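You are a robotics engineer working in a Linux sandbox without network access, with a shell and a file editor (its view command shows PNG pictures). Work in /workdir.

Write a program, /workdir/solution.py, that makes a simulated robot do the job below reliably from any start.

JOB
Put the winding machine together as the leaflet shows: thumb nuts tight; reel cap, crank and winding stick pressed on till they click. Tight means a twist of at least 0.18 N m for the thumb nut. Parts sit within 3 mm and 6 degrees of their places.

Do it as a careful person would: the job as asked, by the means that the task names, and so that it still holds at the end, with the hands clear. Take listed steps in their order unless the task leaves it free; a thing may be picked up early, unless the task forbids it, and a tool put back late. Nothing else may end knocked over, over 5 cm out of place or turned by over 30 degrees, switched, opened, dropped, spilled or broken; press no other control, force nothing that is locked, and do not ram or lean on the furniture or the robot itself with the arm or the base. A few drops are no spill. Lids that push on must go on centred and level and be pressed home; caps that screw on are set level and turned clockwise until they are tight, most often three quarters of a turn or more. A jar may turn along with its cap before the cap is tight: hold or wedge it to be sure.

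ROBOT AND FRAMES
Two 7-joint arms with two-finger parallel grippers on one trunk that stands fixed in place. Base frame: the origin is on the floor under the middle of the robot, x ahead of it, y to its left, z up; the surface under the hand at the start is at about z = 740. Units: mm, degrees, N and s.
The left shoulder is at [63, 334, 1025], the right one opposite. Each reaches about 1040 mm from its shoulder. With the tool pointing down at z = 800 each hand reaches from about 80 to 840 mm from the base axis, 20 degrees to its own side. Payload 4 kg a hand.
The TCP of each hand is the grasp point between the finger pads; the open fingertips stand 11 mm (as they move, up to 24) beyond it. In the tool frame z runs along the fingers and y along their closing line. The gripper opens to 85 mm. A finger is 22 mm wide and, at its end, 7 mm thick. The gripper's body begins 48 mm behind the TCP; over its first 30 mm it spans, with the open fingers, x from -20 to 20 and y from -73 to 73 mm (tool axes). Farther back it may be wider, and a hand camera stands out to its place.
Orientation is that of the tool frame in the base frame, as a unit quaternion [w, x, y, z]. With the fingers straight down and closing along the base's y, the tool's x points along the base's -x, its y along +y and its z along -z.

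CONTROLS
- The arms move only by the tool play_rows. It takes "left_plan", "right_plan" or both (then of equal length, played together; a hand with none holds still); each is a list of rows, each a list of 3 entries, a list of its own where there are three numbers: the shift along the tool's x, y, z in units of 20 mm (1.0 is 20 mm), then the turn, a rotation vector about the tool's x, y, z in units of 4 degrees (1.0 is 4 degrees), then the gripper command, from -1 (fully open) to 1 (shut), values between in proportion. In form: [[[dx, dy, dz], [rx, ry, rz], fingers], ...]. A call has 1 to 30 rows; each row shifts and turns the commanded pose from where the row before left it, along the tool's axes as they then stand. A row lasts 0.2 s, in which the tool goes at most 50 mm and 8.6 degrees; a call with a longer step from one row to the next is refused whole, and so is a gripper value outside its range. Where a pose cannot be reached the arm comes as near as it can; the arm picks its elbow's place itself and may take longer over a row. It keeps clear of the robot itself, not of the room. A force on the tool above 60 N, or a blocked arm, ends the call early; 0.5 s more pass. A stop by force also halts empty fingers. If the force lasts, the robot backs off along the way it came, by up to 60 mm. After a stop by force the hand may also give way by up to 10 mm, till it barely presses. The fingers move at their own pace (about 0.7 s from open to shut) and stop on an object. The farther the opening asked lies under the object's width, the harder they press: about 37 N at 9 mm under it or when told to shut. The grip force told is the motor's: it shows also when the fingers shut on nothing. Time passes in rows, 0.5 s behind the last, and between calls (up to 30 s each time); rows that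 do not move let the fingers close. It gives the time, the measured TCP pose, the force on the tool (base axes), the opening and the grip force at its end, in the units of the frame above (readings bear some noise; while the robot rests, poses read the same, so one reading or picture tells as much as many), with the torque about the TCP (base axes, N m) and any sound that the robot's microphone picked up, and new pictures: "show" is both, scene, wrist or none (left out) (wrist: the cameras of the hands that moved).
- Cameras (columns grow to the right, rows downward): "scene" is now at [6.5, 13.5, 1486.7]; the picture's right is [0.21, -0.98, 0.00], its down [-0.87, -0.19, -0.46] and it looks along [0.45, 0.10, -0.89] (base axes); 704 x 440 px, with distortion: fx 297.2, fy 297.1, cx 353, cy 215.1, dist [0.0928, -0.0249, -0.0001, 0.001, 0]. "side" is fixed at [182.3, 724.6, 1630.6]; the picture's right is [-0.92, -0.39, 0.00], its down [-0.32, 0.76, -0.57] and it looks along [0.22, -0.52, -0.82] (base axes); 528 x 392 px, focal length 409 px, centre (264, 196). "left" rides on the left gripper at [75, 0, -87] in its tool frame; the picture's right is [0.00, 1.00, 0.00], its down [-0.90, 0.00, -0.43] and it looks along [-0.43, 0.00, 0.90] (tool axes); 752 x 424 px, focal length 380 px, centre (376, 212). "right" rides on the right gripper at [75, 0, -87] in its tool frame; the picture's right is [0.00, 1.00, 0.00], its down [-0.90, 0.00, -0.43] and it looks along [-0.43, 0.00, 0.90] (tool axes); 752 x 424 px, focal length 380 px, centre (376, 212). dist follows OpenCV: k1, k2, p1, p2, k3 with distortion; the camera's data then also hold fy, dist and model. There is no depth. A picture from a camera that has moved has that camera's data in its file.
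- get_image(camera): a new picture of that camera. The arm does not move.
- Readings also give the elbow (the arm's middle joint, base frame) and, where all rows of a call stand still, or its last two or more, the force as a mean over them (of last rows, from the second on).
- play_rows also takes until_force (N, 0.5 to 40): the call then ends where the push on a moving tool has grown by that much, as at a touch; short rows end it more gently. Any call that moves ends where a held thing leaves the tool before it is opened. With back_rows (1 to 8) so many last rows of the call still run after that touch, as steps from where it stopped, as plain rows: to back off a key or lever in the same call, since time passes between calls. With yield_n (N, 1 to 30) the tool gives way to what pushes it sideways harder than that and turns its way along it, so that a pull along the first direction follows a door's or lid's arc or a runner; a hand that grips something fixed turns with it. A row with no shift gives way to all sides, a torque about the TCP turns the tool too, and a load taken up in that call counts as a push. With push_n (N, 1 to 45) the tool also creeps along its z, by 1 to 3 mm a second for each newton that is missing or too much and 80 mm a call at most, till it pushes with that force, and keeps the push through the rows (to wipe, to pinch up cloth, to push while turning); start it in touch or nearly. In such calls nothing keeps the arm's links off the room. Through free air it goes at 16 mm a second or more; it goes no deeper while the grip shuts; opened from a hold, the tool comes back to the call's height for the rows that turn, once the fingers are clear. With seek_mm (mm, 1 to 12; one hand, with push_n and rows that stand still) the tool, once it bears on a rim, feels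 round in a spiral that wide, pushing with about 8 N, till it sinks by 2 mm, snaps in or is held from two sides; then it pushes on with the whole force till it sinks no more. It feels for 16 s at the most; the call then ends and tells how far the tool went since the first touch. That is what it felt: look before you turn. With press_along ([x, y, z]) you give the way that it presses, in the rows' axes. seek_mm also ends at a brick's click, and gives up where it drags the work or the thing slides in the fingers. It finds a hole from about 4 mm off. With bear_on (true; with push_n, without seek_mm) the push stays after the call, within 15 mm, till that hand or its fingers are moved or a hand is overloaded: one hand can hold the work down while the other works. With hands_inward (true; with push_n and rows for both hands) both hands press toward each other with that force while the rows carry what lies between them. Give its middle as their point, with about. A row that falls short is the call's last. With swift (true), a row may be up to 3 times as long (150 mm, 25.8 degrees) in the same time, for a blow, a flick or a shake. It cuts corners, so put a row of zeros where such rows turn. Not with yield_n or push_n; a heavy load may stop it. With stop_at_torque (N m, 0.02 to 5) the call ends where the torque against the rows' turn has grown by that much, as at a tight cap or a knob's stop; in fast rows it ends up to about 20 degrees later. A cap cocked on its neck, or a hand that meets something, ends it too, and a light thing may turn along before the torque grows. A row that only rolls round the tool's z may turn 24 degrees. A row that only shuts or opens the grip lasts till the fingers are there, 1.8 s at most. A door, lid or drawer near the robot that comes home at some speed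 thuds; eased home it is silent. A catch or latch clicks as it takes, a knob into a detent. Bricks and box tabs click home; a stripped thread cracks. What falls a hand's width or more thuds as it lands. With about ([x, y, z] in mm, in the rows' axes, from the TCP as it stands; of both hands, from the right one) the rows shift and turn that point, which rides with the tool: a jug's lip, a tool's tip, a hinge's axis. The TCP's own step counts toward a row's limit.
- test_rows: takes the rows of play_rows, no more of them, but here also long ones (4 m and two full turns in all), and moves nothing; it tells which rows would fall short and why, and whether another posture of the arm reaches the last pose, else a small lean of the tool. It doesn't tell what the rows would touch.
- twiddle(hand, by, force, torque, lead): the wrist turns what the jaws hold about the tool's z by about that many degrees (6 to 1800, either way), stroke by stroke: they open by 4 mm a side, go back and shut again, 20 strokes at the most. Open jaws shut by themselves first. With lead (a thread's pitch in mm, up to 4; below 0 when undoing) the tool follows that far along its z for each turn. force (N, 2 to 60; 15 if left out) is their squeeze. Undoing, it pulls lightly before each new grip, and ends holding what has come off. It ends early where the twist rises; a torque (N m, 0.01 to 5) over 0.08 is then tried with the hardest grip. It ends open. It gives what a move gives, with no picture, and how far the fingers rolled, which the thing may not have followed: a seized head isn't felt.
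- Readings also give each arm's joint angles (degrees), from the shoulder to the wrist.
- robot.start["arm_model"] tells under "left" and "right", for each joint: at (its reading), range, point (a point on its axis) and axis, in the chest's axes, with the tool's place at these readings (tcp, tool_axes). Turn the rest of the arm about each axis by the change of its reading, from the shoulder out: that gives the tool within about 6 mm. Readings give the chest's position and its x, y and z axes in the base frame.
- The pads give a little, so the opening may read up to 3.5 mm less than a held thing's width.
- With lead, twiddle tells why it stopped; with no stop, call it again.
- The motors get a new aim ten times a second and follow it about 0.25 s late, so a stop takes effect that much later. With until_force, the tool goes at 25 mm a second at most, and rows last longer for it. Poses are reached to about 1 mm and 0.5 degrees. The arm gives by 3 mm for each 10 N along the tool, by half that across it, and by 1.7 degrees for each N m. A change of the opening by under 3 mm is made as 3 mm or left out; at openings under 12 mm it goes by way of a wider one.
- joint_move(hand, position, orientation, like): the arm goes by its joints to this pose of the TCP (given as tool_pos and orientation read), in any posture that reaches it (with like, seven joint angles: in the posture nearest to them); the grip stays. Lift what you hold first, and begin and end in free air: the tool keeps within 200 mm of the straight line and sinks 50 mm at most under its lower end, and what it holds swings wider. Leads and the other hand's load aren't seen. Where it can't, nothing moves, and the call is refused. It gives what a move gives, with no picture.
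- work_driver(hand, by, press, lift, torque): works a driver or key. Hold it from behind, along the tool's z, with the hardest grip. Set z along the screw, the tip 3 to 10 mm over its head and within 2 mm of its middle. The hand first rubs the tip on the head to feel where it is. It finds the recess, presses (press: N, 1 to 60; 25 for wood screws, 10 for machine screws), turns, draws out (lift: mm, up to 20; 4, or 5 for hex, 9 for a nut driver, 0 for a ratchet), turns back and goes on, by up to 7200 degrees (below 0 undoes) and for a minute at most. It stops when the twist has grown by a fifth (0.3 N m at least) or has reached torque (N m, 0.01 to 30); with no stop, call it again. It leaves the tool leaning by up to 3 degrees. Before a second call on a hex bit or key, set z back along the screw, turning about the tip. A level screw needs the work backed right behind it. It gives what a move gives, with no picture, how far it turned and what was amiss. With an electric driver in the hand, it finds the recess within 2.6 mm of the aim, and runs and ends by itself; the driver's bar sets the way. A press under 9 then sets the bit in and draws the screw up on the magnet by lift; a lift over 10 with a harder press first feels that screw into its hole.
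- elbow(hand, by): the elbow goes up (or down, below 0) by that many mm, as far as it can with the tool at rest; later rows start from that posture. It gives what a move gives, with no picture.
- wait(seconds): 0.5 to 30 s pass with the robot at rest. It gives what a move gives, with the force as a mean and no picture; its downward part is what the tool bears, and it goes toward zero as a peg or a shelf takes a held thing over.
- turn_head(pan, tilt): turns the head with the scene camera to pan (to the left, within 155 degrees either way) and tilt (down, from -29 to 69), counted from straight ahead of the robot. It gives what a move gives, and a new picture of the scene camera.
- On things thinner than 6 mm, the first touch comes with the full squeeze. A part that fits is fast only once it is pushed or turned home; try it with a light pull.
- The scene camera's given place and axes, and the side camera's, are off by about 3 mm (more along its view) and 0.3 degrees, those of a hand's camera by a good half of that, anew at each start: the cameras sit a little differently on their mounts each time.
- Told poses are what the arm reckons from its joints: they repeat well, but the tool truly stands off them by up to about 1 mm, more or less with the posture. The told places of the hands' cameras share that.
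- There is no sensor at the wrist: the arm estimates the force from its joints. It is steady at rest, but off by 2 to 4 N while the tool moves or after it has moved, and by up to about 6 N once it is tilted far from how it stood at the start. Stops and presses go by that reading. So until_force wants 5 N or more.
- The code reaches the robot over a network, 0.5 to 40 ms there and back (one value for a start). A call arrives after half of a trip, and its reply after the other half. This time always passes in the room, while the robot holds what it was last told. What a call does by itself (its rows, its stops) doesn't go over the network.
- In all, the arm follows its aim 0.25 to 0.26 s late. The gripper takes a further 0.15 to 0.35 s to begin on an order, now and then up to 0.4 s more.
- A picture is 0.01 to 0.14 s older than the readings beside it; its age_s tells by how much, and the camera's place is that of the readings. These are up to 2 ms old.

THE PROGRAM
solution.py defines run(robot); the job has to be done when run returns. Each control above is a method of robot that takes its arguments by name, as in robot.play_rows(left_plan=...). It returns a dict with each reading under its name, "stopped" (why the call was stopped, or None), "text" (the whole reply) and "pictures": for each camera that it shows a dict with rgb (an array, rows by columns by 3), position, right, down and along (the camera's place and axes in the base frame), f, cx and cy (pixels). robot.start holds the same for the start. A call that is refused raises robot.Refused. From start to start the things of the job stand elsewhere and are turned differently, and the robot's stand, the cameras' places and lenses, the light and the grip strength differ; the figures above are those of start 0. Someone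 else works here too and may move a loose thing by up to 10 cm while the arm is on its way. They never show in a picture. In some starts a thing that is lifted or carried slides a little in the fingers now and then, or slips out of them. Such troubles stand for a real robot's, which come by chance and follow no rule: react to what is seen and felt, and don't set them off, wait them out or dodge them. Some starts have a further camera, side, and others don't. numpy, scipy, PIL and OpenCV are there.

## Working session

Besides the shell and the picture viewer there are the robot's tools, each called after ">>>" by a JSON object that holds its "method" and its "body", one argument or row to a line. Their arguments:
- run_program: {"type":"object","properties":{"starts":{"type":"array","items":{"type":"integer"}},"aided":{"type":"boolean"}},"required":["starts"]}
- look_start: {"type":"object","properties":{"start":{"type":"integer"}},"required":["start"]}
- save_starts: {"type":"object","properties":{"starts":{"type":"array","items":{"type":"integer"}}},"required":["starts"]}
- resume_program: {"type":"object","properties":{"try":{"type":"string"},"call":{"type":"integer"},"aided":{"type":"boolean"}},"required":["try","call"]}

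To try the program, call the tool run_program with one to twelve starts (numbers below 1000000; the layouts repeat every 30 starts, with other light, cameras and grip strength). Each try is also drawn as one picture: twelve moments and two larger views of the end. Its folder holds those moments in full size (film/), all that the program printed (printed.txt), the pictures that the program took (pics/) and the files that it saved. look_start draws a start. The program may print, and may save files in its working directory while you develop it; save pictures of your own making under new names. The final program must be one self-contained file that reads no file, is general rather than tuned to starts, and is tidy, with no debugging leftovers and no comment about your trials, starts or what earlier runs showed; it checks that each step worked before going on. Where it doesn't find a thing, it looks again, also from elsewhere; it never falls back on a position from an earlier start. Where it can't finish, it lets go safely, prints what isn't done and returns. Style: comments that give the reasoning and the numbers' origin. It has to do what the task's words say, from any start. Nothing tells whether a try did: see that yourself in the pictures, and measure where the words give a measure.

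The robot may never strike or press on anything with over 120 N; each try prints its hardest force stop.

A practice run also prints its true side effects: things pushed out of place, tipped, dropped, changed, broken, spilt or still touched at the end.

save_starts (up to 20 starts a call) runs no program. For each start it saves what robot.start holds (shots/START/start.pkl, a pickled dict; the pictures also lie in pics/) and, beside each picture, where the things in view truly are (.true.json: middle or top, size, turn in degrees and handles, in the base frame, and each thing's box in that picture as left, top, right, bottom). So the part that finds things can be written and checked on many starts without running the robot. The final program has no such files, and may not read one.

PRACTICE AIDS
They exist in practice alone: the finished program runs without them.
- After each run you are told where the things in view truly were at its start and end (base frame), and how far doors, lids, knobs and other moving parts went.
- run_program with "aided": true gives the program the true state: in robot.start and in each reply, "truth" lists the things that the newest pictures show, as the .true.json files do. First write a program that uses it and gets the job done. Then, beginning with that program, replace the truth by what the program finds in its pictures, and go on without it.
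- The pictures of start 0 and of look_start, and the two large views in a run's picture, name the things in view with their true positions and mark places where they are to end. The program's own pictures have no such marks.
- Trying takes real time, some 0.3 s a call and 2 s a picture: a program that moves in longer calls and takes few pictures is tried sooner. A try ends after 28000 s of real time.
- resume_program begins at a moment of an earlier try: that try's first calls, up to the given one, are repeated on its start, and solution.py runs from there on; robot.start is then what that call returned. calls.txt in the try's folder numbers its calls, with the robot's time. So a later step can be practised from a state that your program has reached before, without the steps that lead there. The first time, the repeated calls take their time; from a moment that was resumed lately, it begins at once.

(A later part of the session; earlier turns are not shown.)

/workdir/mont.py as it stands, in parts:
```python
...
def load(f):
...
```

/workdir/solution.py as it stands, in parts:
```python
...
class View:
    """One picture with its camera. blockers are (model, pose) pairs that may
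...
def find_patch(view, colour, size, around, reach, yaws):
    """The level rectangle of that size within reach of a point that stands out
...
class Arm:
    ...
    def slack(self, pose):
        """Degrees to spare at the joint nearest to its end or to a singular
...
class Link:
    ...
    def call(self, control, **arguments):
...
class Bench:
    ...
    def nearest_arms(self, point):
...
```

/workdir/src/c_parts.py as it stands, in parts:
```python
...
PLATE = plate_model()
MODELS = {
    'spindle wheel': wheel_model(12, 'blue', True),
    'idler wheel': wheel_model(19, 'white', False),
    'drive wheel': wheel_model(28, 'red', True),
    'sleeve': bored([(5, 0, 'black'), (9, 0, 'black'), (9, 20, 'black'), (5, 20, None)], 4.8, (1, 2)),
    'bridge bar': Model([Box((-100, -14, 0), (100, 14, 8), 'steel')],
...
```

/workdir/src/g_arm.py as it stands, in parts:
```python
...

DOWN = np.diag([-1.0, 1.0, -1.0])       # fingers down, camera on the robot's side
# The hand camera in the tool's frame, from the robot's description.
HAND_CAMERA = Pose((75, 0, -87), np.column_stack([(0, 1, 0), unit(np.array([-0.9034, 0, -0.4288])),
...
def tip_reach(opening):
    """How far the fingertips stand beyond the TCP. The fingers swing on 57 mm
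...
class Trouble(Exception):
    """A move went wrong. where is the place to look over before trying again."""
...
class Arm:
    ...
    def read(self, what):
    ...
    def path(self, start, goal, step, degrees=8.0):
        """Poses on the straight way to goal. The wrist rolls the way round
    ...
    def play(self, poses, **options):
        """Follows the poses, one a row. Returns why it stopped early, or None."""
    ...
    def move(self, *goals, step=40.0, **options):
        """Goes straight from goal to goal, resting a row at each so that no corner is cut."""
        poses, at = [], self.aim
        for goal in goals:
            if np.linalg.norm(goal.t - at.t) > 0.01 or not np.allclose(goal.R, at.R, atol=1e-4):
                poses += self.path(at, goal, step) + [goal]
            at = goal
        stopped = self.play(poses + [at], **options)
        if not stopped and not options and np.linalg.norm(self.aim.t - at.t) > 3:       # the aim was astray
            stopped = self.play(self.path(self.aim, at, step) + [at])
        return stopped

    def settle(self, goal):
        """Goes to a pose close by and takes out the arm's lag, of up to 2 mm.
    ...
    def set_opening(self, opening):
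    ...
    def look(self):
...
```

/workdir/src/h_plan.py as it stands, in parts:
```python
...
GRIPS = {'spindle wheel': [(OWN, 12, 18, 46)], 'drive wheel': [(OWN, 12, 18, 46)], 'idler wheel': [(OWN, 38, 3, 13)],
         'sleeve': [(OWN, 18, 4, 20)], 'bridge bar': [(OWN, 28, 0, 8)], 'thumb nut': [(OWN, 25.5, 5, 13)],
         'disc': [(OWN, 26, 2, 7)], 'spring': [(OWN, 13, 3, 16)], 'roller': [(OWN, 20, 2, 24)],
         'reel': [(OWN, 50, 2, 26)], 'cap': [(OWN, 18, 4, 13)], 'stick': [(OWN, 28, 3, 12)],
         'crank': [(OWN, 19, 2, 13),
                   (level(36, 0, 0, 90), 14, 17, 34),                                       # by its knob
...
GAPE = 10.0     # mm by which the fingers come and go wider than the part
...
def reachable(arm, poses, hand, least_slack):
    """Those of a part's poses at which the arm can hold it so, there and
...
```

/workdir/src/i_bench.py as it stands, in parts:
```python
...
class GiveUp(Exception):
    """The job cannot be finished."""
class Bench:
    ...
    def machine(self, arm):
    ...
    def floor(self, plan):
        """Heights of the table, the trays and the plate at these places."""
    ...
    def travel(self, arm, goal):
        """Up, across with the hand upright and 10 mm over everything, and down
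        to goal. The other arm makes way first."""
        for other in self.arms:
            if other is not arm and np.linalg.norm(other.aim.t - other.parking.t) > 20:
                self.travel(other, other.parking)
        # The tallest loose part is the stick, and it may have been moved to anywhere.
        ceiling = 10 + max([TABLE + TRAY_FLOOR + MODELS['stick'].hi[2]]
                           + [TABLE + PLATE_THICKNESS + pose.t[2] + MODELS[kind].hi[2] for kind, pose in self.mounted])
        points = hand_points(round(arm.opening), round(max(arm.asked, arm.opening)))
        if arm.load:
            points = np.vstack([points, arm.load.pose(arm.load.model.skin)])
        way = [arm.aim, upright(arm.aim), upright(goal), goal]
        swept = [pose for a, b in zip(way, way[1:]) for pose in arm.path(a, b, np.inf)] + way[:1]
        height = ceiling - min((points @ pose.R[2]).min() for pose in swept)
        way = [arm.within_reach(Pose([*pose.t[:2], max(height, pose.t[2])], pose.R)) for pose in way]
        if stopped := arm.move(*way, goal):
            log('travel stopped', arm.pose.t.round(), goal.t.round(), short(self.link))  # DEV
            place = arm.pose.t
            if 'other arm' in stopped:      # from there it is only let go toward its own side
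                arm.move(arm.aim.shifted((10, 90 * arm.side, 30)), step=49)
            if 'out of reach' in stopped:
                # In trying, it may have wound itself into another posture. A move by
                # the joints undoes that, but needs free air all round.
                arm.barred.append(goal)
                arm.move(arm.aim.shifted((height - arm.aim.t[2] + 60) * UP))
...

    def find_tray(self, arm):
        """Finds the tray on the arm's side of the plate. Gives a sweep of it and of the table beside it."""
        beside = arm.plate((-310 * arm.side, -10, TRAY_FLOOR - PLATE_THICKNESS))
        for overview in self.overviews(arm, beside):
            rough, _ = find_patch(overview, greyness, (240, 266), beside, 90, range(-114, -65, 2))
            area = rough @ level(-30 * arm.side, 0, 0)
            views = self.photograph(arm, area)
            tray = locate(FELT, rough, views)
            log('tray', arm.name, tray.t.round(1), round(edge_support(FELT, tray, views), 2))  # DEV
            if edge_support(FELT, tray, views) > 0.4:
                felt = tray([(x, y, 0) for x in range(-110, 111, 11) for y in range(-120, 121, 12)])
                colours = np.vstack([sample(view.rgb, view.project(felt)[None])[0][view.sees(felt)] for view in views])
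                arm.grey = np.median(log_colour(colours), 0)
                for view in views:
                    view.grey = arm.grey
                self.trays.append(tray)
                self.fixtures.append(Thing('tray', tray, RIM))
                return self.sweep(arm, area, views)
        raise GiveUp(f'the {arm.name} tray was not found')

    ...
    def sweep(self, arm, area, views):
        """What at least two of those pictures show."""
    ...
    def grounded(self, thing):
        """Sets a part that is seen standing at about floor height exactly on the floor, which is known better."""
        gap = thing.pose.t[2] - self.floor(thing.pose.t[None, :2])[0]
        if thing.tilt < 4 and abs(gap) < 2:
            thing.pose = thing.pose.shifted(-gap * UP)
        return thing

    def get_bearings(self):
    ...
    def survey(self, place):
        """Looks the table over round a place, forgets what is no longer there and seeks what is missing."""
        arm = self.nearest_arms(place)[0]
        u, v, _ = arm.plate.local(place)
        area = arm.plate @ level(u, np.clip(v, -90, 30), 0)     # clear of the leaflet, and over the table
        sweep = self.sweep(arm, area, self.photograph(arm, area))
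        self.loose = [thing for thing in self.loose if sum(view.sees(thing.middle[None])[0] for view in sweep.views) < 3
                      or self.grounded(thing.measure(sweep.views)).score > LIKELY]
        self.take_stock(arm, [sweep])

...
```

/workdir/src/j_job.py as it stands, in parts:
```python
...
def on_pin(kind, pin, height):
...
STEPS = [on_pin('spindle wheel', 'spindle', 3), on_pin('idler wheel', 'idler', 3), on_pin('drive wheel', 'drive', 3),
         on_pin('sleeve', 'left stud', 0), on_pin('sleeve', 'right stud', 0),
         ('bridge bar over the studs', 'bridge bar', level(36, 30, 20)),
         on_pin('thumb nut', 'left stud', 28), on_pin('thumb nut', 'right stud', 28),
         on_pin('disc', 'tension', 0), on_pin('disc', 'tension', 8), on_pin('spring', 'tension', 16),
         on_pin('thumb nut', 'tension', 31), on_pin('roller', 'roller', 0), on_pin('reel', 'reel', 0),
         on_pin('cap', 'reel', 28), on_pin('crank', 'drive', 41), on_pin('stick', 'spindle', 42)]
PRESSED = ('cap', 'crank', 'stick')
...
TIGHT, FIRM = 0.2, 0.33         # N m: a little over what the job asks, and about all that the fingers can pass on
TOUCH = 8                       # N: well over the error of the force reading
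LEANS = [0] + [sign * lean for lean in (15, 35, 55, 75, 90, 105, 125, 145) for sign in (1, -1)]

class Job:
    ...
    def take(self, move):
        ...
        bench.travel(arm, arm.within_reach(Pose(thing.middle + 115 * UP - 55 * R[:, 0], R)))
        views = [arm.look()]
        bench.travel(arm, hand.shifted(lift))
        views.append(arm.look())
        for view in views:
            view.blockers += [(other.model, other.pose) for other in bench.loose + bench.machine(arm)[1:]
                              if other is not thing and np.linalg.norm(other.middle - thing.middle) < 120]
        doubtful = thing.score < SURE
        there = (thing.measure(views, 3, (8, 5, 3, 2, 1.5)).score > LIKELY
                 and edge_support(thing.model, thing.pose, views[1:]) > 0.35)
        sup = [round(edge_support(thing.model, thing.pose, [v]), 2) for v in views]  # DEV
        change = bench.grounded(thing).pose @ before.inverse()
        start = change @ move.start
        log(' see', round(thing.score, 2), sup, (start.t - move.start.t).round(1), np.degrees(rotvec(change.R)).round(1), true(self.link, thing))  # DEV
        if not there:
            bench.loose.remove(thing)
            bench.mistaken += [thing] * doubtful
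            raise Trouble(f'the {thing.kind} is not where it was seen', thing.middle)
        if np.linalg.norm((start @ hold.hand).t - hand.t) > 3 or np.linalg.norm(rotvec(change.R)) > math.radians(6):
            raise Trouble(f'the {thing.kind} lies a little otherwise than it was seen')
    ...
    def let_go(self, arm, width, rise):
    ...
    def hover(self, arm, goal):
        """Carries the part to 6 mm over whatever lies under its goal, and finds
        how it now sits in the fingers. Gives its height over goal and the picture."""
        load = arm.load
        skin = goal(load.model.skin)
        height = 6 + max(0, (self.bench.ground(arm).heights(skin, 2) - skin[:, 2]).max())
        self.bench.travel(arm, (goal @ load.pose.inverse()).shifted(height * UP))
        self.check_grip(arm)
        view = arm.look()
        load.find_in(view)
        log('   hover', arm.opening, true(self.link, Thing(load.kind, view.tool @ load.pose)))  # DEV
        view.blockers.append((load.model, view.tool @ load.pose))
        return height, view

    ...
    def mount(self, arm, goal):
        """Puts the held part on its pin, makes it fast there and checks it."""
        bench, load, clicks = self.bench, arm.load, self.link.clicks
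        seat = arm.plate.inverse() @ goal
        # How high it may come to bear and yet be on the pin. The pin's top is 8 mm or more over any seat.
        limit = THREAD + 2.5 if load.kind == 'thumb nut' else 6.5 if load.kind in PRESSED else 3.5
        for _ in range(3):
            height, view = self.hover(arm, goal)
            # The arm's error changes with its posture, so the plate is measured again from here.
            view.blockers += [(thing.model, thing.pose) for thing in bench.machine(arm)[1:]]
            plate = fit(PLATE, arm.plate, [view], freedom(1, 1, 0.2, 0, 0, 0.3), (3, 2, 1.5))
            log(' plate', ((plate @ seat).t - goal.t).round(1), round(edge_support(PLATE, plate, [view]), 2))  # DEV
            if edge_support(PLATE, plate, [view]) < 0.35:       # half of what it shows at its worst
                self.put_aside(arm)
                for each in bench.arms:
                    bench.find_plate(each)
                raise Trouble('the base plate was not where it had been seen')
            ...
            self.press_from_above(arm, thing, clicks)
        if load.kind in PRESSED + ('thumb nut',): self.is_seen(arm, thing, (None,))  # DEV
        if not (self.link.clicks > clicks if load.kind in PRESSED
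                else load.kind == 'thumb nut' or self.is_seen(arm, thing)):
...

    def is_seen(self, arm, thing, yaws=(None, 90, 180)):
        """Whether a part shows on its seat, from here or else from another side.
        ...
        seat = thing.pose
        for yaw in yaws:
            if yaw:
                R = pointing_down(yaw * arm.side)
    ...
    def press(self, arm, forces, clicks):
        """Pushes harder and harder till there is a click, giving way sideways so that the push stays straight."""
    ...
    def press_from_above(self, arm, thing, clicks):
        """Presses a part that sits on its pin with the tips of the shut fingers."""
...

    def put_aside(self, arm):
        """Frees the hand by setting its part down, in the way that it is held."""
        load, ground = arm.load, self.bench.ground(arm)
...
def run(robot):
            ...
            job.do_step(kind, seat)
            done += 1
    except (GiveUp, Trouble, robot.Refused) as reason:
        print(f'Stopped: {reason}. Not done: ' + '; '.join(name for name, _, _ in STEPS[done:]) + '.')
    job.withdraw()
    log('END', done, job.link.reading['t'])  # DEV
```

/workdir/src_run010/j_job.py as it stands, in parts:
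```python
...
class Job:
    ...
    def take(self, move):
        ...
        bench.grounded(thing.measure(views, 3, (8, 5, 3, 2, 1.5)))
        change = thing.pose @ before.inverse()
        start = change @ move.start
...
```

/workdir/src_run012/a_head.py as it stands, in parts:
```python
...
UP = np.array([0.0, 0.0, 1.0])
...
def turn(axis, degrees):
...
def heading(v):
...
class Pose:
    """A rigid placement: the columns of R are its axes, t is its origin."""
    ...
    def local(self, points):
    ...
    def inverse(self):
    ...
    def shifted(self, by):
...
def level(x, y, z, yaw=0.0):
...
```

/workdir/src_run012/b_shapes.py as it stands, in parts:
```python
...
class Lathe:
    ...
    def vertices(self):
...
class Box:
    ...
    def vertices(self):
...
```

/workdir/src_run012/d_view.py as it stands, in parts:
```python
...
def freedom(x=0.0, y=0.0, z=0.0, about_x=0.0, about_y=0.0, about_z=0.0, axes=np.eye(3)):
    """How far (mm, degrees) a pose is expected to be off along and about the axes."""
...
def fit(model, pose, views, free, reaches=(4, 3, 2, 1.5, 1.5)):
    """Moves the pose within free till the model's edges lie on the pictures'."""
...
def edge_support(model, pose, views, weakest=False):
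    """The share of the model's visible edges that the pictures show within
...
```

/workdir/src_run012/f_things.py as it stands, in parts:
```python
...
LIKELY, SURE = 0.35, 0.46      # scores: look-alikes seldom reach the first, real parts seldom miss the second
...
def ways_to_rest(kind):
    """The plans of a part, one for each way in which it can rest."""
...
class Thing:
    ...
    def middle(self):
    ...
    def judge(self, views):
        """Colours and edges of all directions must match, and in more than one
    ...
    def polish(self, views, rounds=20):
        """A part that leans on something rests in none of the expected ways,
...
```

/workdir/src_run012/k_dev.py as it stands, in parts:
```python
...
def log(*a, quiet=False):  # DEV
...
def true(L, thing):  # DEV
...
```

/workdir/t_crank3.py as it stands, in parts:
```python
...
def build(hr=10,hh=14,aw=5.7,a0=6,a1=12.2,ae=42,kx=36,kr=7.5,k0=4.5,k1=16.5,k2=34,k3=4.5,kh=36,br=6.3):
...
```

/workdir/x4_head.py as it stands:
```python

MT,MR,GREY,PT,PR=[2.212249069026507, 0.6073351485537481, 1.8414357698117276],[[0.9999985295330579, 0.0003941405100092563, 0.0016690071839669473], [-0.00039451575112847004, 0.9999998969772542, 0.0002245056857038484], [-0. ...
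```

```bash
cd /workdir && cp -r src src_run013 && python3 - <<'E'
def sub(f, old, new, n=1):
    s=open(f).read(); assert s.count(old)==n, (f, old, s.count(old)); open(f,'w').write(s.replace(old,new))
# 1: guarded descents
sub('src/g_arm.py', "DOWN = np.diag([-1.0, 1.0, -1.0])       # fingers down, camera on the robot's side\n",
"DOWN = np.diag([-1.0, 1.0, -1.0])       # fingers down, camera on the robot's side\n"
"TOUCH, BUMP = 8, 15     # N: over the error of the force reading in a short, straight move, and in any move\n")
sub('src/j_job.py', "TOUCH = 8                       # N: well over the error of the force reading\n", "")
sub('src/g_arm.py', "stopped = self.play(self.path(self.aim, at, step) + [at])", "stopped = self.play(self.path(self.aim, at, step) + [at], until_force=BUMP)")
sub('src/i_bench.py', """        if stopped := arm.move(*way, goal):
""", """        stopped = arm.move(*way)
        if not stopped and np.linalg.norm(way[-1].t - goal.t) > 0.01:
            stopped = arm.move(goal, step=5, until_force=BUMP)
        if stopped:
""")
sub('src/i_bench.py', """Up, across with the hand upright and 10 mm over everything, and down
        to goal. The other arm makes way first.""", """Up, across with the hand upright and 10 mm over everything, and slowly
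        down to goal, feeling for obstacles. The other arm makes way first.""")
sub('src/j_job.py', "        skin = goal(load.model.skin)\n", "        skin = goal(np.vstack([load.model.skin, (0, 0, 0), load.model.hi * UP]))      # with the ends of its bore\n")
# 3: lying crank
sub('src/i_bench.py', '''        """Sets a part that is seen standing at about floor height exactly on the floor, which is known better."""
        gap = thing.pose.t[2] - self.floor(thing.pose.t[None, :2])[0]
        if thing.tilt < 4 and abs(gap) < 2:
            thing.pose = thing.pose.shifted(-gap * UP)
        return thing
''', '''        """Sets a part that is seen at about floor height exactly on the floor, which is known better."""
        corners = thing.pose(np.vstack([solid.vertices() for solid in thing.model.solids]))
        gap = (corners[:, 2] - self.floor(corners[:, :2])).min()
        if -4.5 < gap < 2:      # a tray's floor is 5 mm over the table
            thing.pose = thing.pose.shifted(-gap * UP)
        return thing

    def measure(self, thing, views):
        """Fits a known loose part to new pictures. Shine on its steel can draw a crank's
        fit askew, so it is taken to lie flat unless they clearly say otherwise."""
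        reaches = (8, 5, 3, 2, 1.5)
        if 0.2 < thing.measure(views, 3, reaches).score < LIKELY:
            thing.polish(views)
        if thing.kind == 'crank' and not thing.standing:
            stance = max((plan.stance for plan in ways_to_rest('crank')), key=lambda pose: pose.R[2] @ thing.pose.R[2])
            flat = level(*thing.middle[:2], self.floor(thing.middle[None, :2])[0], heading(thing.pose.R[:, 0])) @ stance
            flat = fit(thing.model, flat, views, freedom(3, 3, 0.5, 0, 0, 3), reaches)
            if Thing('crank', flat).judge(views).score > thing.score - 0.06:
                thing.pose = flat
        return self.grounded(thing)
''')
sub('src/i_bench.py', "or self.grounded(thing.measure(sweep.views)).score > LIKELY]", "or self.measure(thing, sweep.views).score > LIKELY]")
sub('src/j_job.py', """        there = (thing.measure(views, 3, (8, 5, 3, 2, 1.5)).score > LIKELY
                 and edge_support(thing.model, thing.pose, views[1:]) > 0.35)
""", """        there = bench.measure(thing, views).score > LIKELY and edge_support(thing.model, thing.pose, views[1:]) > 0.35
""")
sub('src/j_job.py', "change = bench.grounded(thing).pose @ before.inverse()", "change = thing.pose @ before.inverse()")
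# 2: straighten
sub('src/j_job.py', "on_pin('crank', 'drive', 41)", "on_pin('crank', 'drive', 40)")
sub('src/j_job.py', """            view.blockers += [(thing.model, thing.pose) for thing in bench.machine(arm)[1:]]
            plate = fit(PLATE, arm.plate, [view], freedom(1, 1, 0.2, 0, 0, 0.3), (3, 2, 1.5))
""", """            plate = bench.plate_in(arm, view)
""")
sub('src/j_job.py', """            # The arm's error changes with its posture, so the plate is measured again from here.
""", "")
sub('src/i_bench.py', """    def find_tray(self, arm):
""", '''    def plate_in(self, arm, view):
        """The plate as a picture shows it. The arm's error changes with its posture, and this takes it out."""
        view.blockers += [(thing.model, thing.pose) for thing in self.machine(arm)[1:]]
        return fit(PLATE, arm.plate, [view], freedom(1, 1, 0.2, 0, 0, 0.3), (3, 2, 1.5))

    def find_tray(self, arm):
''')
sub('src/j_job.py', """    def put_aside(self, arm):
""", '''    def reach_over(self, seat, grip):
        """Opens the handier arm's fingers 30 mm over a grip of a mounted part. Gives the arm and its pose for that grip."""
        frame, width, low, _ = grip
        hand = frame @ Pose((low + 3 + tip_reach(width)) * UP, DOWN)
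        ways = [(ease, arm, pose @ hand @ level(0, 0, 0, flip)) for arm in self.bench.arms for flip in (0, 180)
                for ease, pose in reachable(arm, [arm.plate @ seat], hand @ level(0, 0, 0, flip), 3)]
        if not ways:
            raise Trouble('neither arm reaches the machine')
        _, arm, pose = max(ways, key=lambda way: way[0])
        arm.asked = width + GAPE
        self.bench.travel(arm, pose.shifted(30 * UP))
        return arm, pose

    def straighten_crank(self):
        """The drive wheel has play on its pin, so pressing can leave the crank turned,
        or leaning by up to 5 degrees under its own weight. It is turned back by
        its hub, and righted by a pinch on its knob where that belongs."""
        seat, model = dict(self.bench.mounted)['crank'], MODELS['crank']
        hub, knob = GRIPS['crank'][:2]
        for _ in range(6):
            arm, hand = self.reach_over(seat, knob)
            view = arm.look()
            plate = self.bench.plate_in(arm, view)
            view.blockers = [blocker for blocker in view.blockers if blocker[0] is not model]
            seen = fit(model, plate @ seat, [view], freedom(2, 1, 0.5, 0, 0, 3, plate.R), (8, 5, 3, 2, 1.5))
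            off = (plate @ seat).inverse() @ seen
            lean, yaw = off(model.middle)[0] - model.middle[0], heading(off.R[:, 0])
            log(' crank', arm.name, (off(model.middle) - model.middle).round(1), round(yaw, 1), round(edge_support(model, seen, [view]), 2), true(self.link, Thing('crank', plate @ seat)))  # DEV
            if abs(yaw) > 2.5:
                arm, hand = self.reach_over(seat, hub)
                self.pinch(arm, Pose(hand.t, turn(UP, yaw) @ hand.R), -yaw)
            elif abs(lean) > 1.2:
                self.pinch(arm, plate @ arm.plate.inverse() @ hand, 0)
            else:
                return
        raise GiveUp('the crank does not stay straight')

    def pinch(self, arm, hand, degrees):
        """Goes down to a pose, shuts the fingers, turns by so much, and lets go."""
        opening = arm.asked
        arm.settle(hand.shifted(30 * UP))
        if not arm.move(arm.aim.shifted(-30 * UP), step=4, until_force=TOUCH):
            arm.set_opening(0)
            arm.move(Pose(arm.aim.t, turn(UP, degrees) @ arm.aim.R))
            arm.set_opening(opening)
        arm.move(hand.shifted(30 * UP), step=15)

    def put_aside(self, arm):
''')
sub('src/j_job.py', """            done += 1
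""", """            done += 1
        job.straighten_crank()
""")
sub('src/j_job.py', """        print(f'Stopped: {reason}. Not done: ' + '; '.join(name for name, _, _ in STEPS[done:]) + '.')
""", """        undone = [name for name, _, _ in STEPS[done:]] + ['setting the crank straight']
        print(f'Stopped: {reason}. Not done: ' + '; '.join(undone) + '.')
""")
E
cat > x4.py <<'E'
def P(job, tag):
    L = job.link; arm = job.bench.arms[1]
    arm.look()
    out = []
    for t in L.reading['truth']:
        if any(k in t['name'] for k in ('crank', 'drive')):
            out.append(f"{t['name'].split()[0]} {arm.plate.local(t['centre']).round(1)} t{t['tilt']} y{t['yaw']}")
    print(tag, arm.force, arm.opening, ' | '.join(out).replace('  ', ' '))
def run(robot):
    job = Job(robot); bench = job.bench; arm = bench.arms[1]; L = job.link
    arm.mount_error, arm.grey = Pose(MT, MR), np.array(GREY)
    for a in bench.arms: a.plate = Pose(PT, PR)
    bench.mounted = [(k, s) for _, k, s in STEPS[:15]]
    bench.arms[0].aim = bench.arms[0].parking
    arm.asked = 0
    goal = arm.plate @ STEPS[15][2]; thing = Thing('crank', goal)
    job.press(arm, (16,), 0)
    job.let_go(arm, 19, 45)
    job.press_from_above(arm, thing, 0)
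    bench.mounted = [(k, s) for _, k, s in STEPS]
    P(job, 'pressed')
    job.straighten_crank()
    P(job, 'end')
    print(open('log.txt').read()[-2500:])
E
./build.sh x4_head.py x4.py && echo ok
```

```text
ok
```

>>> {"method": "resume_program", "body": {
  "try": "013_start139",
  "call": 547,
  "aided": true
}}

```text
start 139: the program ran to its end; ended at 1551 s after 56 calls; force stops 0; side effects: none; picture: runs/015_start139/film.png
truly, at the start (base frame, mm): drive wheel middle [442.0, -365.0, 768.0], turned -90.0 degrees; idler wheel middle [390.0, -442.0, 747.0], turned -115.0 degrees; spindle wheel middle [442.0, -215.0, 768.0], turned -90.0 degrees; spacer sleeve middle [534.0, 280.0, 755.0], turned -91.0 degrees; spacer sleeve middle [532.0, 220.0, 755.0], turned -91.0 degrees; bridge bar middle [532.0, -290.0, 761.0], turned -90.0 degrees; tension disc middle [434.0, 470.0, 744.0], turned 91.0 degrees; tension disc middle [467.0, 221.0, 749.0], turned -91.0 degrees; tension spring middle [407.0, 223.0, 753.0], turned -91.0 degrees; strip reel middle [516.0, 370.0, 758.0], turned -91.0 degrees; guide roller middle [409.0, 283.0, 757.0], turned -91.0 degrees; thumb nut middle [335.0, 323.0, 752.0], turned -66.0 degrees; thumb nut middle [334.0, 410.0, 752.0], turned 1.0 degrees; thumb nut middle [347.0, 225.0, 752.0], turned -91.0 degrees; reel cap middle [520.0, 468.0, 748.0], turned -101.0 degrees; hand crank middle [329.0, -350.0, 754.0], turned 120.0 degrees
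truly, at the end (base frame, mm): drive wheel middle [507.0, -64.0, 777.0], turned -90.0 degrees; idler wheel middle [507.0, -16.0, 760.0], turned -115.0 degrees; spindle wheel middle [507.0, 15.0, 776.0], turned -91.0 degrees; spacer sleeve middle [507.0, -111.0, 760.0], turned -143.0 degrees; bridge bar middle [507.0, -24.0, 774.0], turned -90.0 degrees; tension disc middle [438.0, 46.0, 754.0], turned 91.0 degrees; tension disc middle [439.0, 46.0, 762.0], turned -91.0 degrees; tension spring middle [438.0, 46.0, 774.0], turned -62.0 degrees; strip reel middle [452.0, 116.0, 763.0], turned -91.0 degrees; guide roller middle [435.0, -19.0, 762.0], turned -91.0 degrees; thumb nut middle [507.0, -111.0, 785.0], turned -31.0 degrees; thumb nut middle [438.0, 46.0, 788.0], turned -65.0 degrees; thumb nut middle [506.0, 61.0, 785.0], turned -106.0 degrees; reel cap middle [451.0, 116.0, 786.0], turned -101.0 degrees; hand crank middle [507.0, -81.0, 808.0], turned -91.0 degrees; winding stick middle [357.0, -215.0, 778.0], turned -90.0 degrees
pressed [-1.1 -0.8 -0.2] 50.4 drive [76.1 30.3 27. ] t2 y-84.0 | hand [94.1 31.2 58. ] t2 y-84.0
end [-0.7 -0.5  0.4] 24.4 drive [75.1 30.3 27. ] t0 y-90.0 | hand [92.1 30.2 58. ] t0 y-91.0
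   1   press 16 [ 0.3  0.1 -0.6] [-4.3 -2.9 16.4] 20.0 stops so far: 1, the hardest at 111 N
   2   ease [-1.5 -1.   4.7] 20.0 stops so far: 1, the hardest at 111 N
   8   top [0.1 0.4 1.8] [-1.  -0.9  7. ]
   9   press 25 [ 0.   0.3 -0.5] [-2.1 -3.  22.5] 0.0 stops so far: 1, the hardest at 111 N
  10    HEARD snap
  10   press 35 [-0.1  0.  -1.2] [-3.9 -3.1 35.7] 0.0 heard: snap | stops so far: 1, the hardest at 111 N
  11   ease [-0.5 -0.1  4.4] 0.0 stops so far: 1, the hardest at 111 N
  17  crank right [1.6 1.7 1. ] 2.8 0.5 TRUE  crank [ 2.1 -2.8  0.4] tilt=2 yaw=-84.0
  30  crank right [1.9 1.7 0.4] 3.1 0.66 TRUE  crank [ 2.1 -2.9  0.6] tilt=2 yaw=-87.0
  31     astray [-1. -0.  3.] [ 0.3 -0.3 -0.1]
  44  crank right [1.8 0.6 0.9] 0.1 0.7 TRUE  crank [ 0.2 -2.9  0.5] tilt=2 yaw=-91.0
  46     astray [-0.1 -0.1 -0.8] [0.4 0.5 0.3]
  55  crank right [-0.3  0.6  0.9] -0.6 0.78 TRUE  crank [ 1.3 -0.8  0.3] yaw=-91.0
```

```bash
cd /workdir && python3 - <<'E'
def sub(f, old, new, n=1):
    s=open(f).read(); assert s.count(old)==n, (f, old, s.count(old)); open(f,'w').write(s.replace(old,new))
sub('src/j_job.py', """            seen = fit(model, plate @ seat, [view], freedom(2, 1, 0.5, 0, 0, 3, plate.R), (8, 5, 3, 2, 1.5))
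""", """            seen = max((fit(model, plate @ seat @ level(x, 0, 0, yaw), [view], freedom(1.5, 0.7, 0.5, 0, 0, 3, plate.R))
                        for x in (0, 3) for yaw in (0, -4, 4, -9, 9)), key=lambda pose: edge_support(model, pose, [view]))
""")
sub('src/j_job.py', "            elif abs(lean) > 1.2:\n", "            elif abs(lean) > 1.2 or edge_support(model, seen, [view]) < 0.4:\n")
sub('src/j_job.py', "        if load.kind in PRESSED + ('thumb nut',): self.is_seen(arm, thing, (None,))  # DEV\n", "")
sub('src/j_job.py', "def is_seen(self, arm, thing, yaws=(None, 90, 180)):", "def is_seen(self, arm, thing):")
sub('src/j_job.py', "        for yaw in yaws:\n            if yaw:", "        for yaw in (None, 90, 180):\n            if yaw:")
sub('src/j_job.py', "    log('END', done, job.link.reading['t'])  # DEV", """    final(job)  # DEV
    log('END', done, job.link.reading['t'])  # DEV""")
open('src/k_dev.py','a').write('''
def final(job):  # DEV
    if 'truth' not in job.link.robot.start: return  # DEV
    arm = job.bench.nearest_arms(job.bench.arms[0].plate.t)[0]  # DEV
    seen = {}  # DEV
    for t in job.link.call('get_image', camera='scene')['truth']:  # DEV
        p = arm.plate.local(t['centre']); k = NAMES_.get(t['name'], t['name'])  # DEV
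        if k in MODELS:  # DEV
            e = min((p - seat(MODELS[k].middle) for _, kind, seat in STEPS if kind == k), key=np.linalg.norm)  # DEV
            log('FINAL', k, e.round(1), t['tilt'], t['yaw'] if k in ('crank', 'bridge bar') else '')  # DEV
NAMES_ = {'spacer sleeve': 'sleeve', 'tension disc': 'disc', 'tension spring': 'spring', 'strip reel': 'reel', 'guide roller': 'roller', 'reel cap': 'cap', 'hand crank': 'crank', 'winding stick': 'stick'}  # DEV
''')
E
cat > build.sh <<'E'
#!/bin/bash
# usage: build.sh [extra dev file ...] | build.sh final
cd /workdir
if [ "$1" = final ]; then
  cat src/[a-j]_*.py | grep -v '# DEV$' | python3 -c "
import sys,re
s=sys.stdin.read()
s=re.sub(r'\n{4,}','\n\n\n',s)
s=re.sub(r'\n+(# -{20,} )',r'\n\n\n\1',s)
sys.stdout.write(s.rstrip()+'\n')" > solution.py
else cat src/[a-z]_*.py "$@" > solution.py; fi
python3 -m py_compile solution.py
E
./build.sh final && wc solution.py && grep -n 'log(' solution.py; ./build.sh; python3 - <<'E'
from dev import *
# can the knob and hub be reached in every layout?
import pickle
for n in range(30):
    st=pickle.load(open(f'shots/{n}/start.pkl','rb'))
    class R: start=st
    job=Job(R)
    rough,_=find_patch(View(st['pictures']['scene']),greenness,(280,130),np.array([560,0,750.]),350,range(-120,-59,3))
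    o=[]
    for frame,width,low,_ in GRIPS['crank'][:2]:
        hand=frame@Pose((low+3+tip_reach(width))*UP,DOWN)
        w=[(round(e,1),a.name[0],round(a.slack(p@hand@level(0,0,0,f)))) for a in job.bench.arms for f in (0,180) for e,p in reachable(a,[rough@STEPS[15][2]],hand@level(0,0,0,f),3)]
        o.append(max(w) if w else None)
    print(n,o,end='; ')
E
```

```text
 1772 11467 92304 solution.py
521:    logs = np.log(rgb + 4)
1128:                        merit = 1.5 * math.log(contact) - 0.15 * abs(across) - 0.01 * depth
1179:            rated.append((math.log(min(slack, 25)) - twist / 300 - tilt / 100 - across / 200, pose))
0 [(3.2, 'r', 40), (2.9, 'r', 39)]; 1 [(3.2, 'r', 37), (2.9, 'r', 41)]; 2 [(3.2, 'r', 46), (2.9, 'r', 45)]; 3 [(3.2, 'r', 43), (2.9, 'r', 44)]; 4 [(3.2, 'r', 39), (2.9, 'r', 39)]; 5 [(3.2, 'r', 41), (2.9, 'r', 44)]; 6 [(3.2, 'r', 42), (2.9, 'r', 42)]; 7 [(3.2, 'l', 51), (2.9, 'r', 48)]; 8 [(3.2, 'l', 44), (2.9, 'r', 48)]; 9 [(3.2, 'r', 50), (2.9, 'r', 51)]; 10 [(3.2, 'r', 48), (2.9, 'r', 48)]; 11 [(3.2, 'r', 43), (2.9, 'r', 44)]; 12 [(3.2, 'r', 33), (2.9, 'r', 33)]; 13 [(3.2, 'r', 45), (2.9, 'r', 45)]; 14 [(3.2, 'r', 42), (2.9, 'r', 43)]; 15 [(3.2, 'r', 46), (2.9, 'r', 46)]; 16 [(3.2, 'r', 41), (2.9, 'r', 41)]; 17 [(3.2, 'l', 43), (2.9, 'r', 48)]; 18 [(3.2, 'r', 40), (2.9, 'r', 43)]; 19 [(3.2, 'r', 36), (2.9, 'r', 36)]; 20 [(3.2, 'l', 45), (2.9, 'r', 38)]; 21 [(3.2, 'r', 47), (2.9, 'r', 46)]; 22 [(3.2, 'r', 48), (2.9, 'r', 48)]; 23 [(3.2, 'r', 47), (2.9, 'r', 47)]; 24 [(3.2, 'r', 48), (2.9, 'r', 47)]; 25 [(3.2, 'l', 44), (2.9, 'r', 47)]; 26 [(3.2, 'r', 48), (2.9, 'r', 47)]; 27 [(3.2, 'l', 50), (2.9, 'r', 48)]; 28 [(3.2, 'r', 42), (2.9, 'r', 42)]; 29 [(3.2, 'r', 39), (2.9, 'r', 39)]; 
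```

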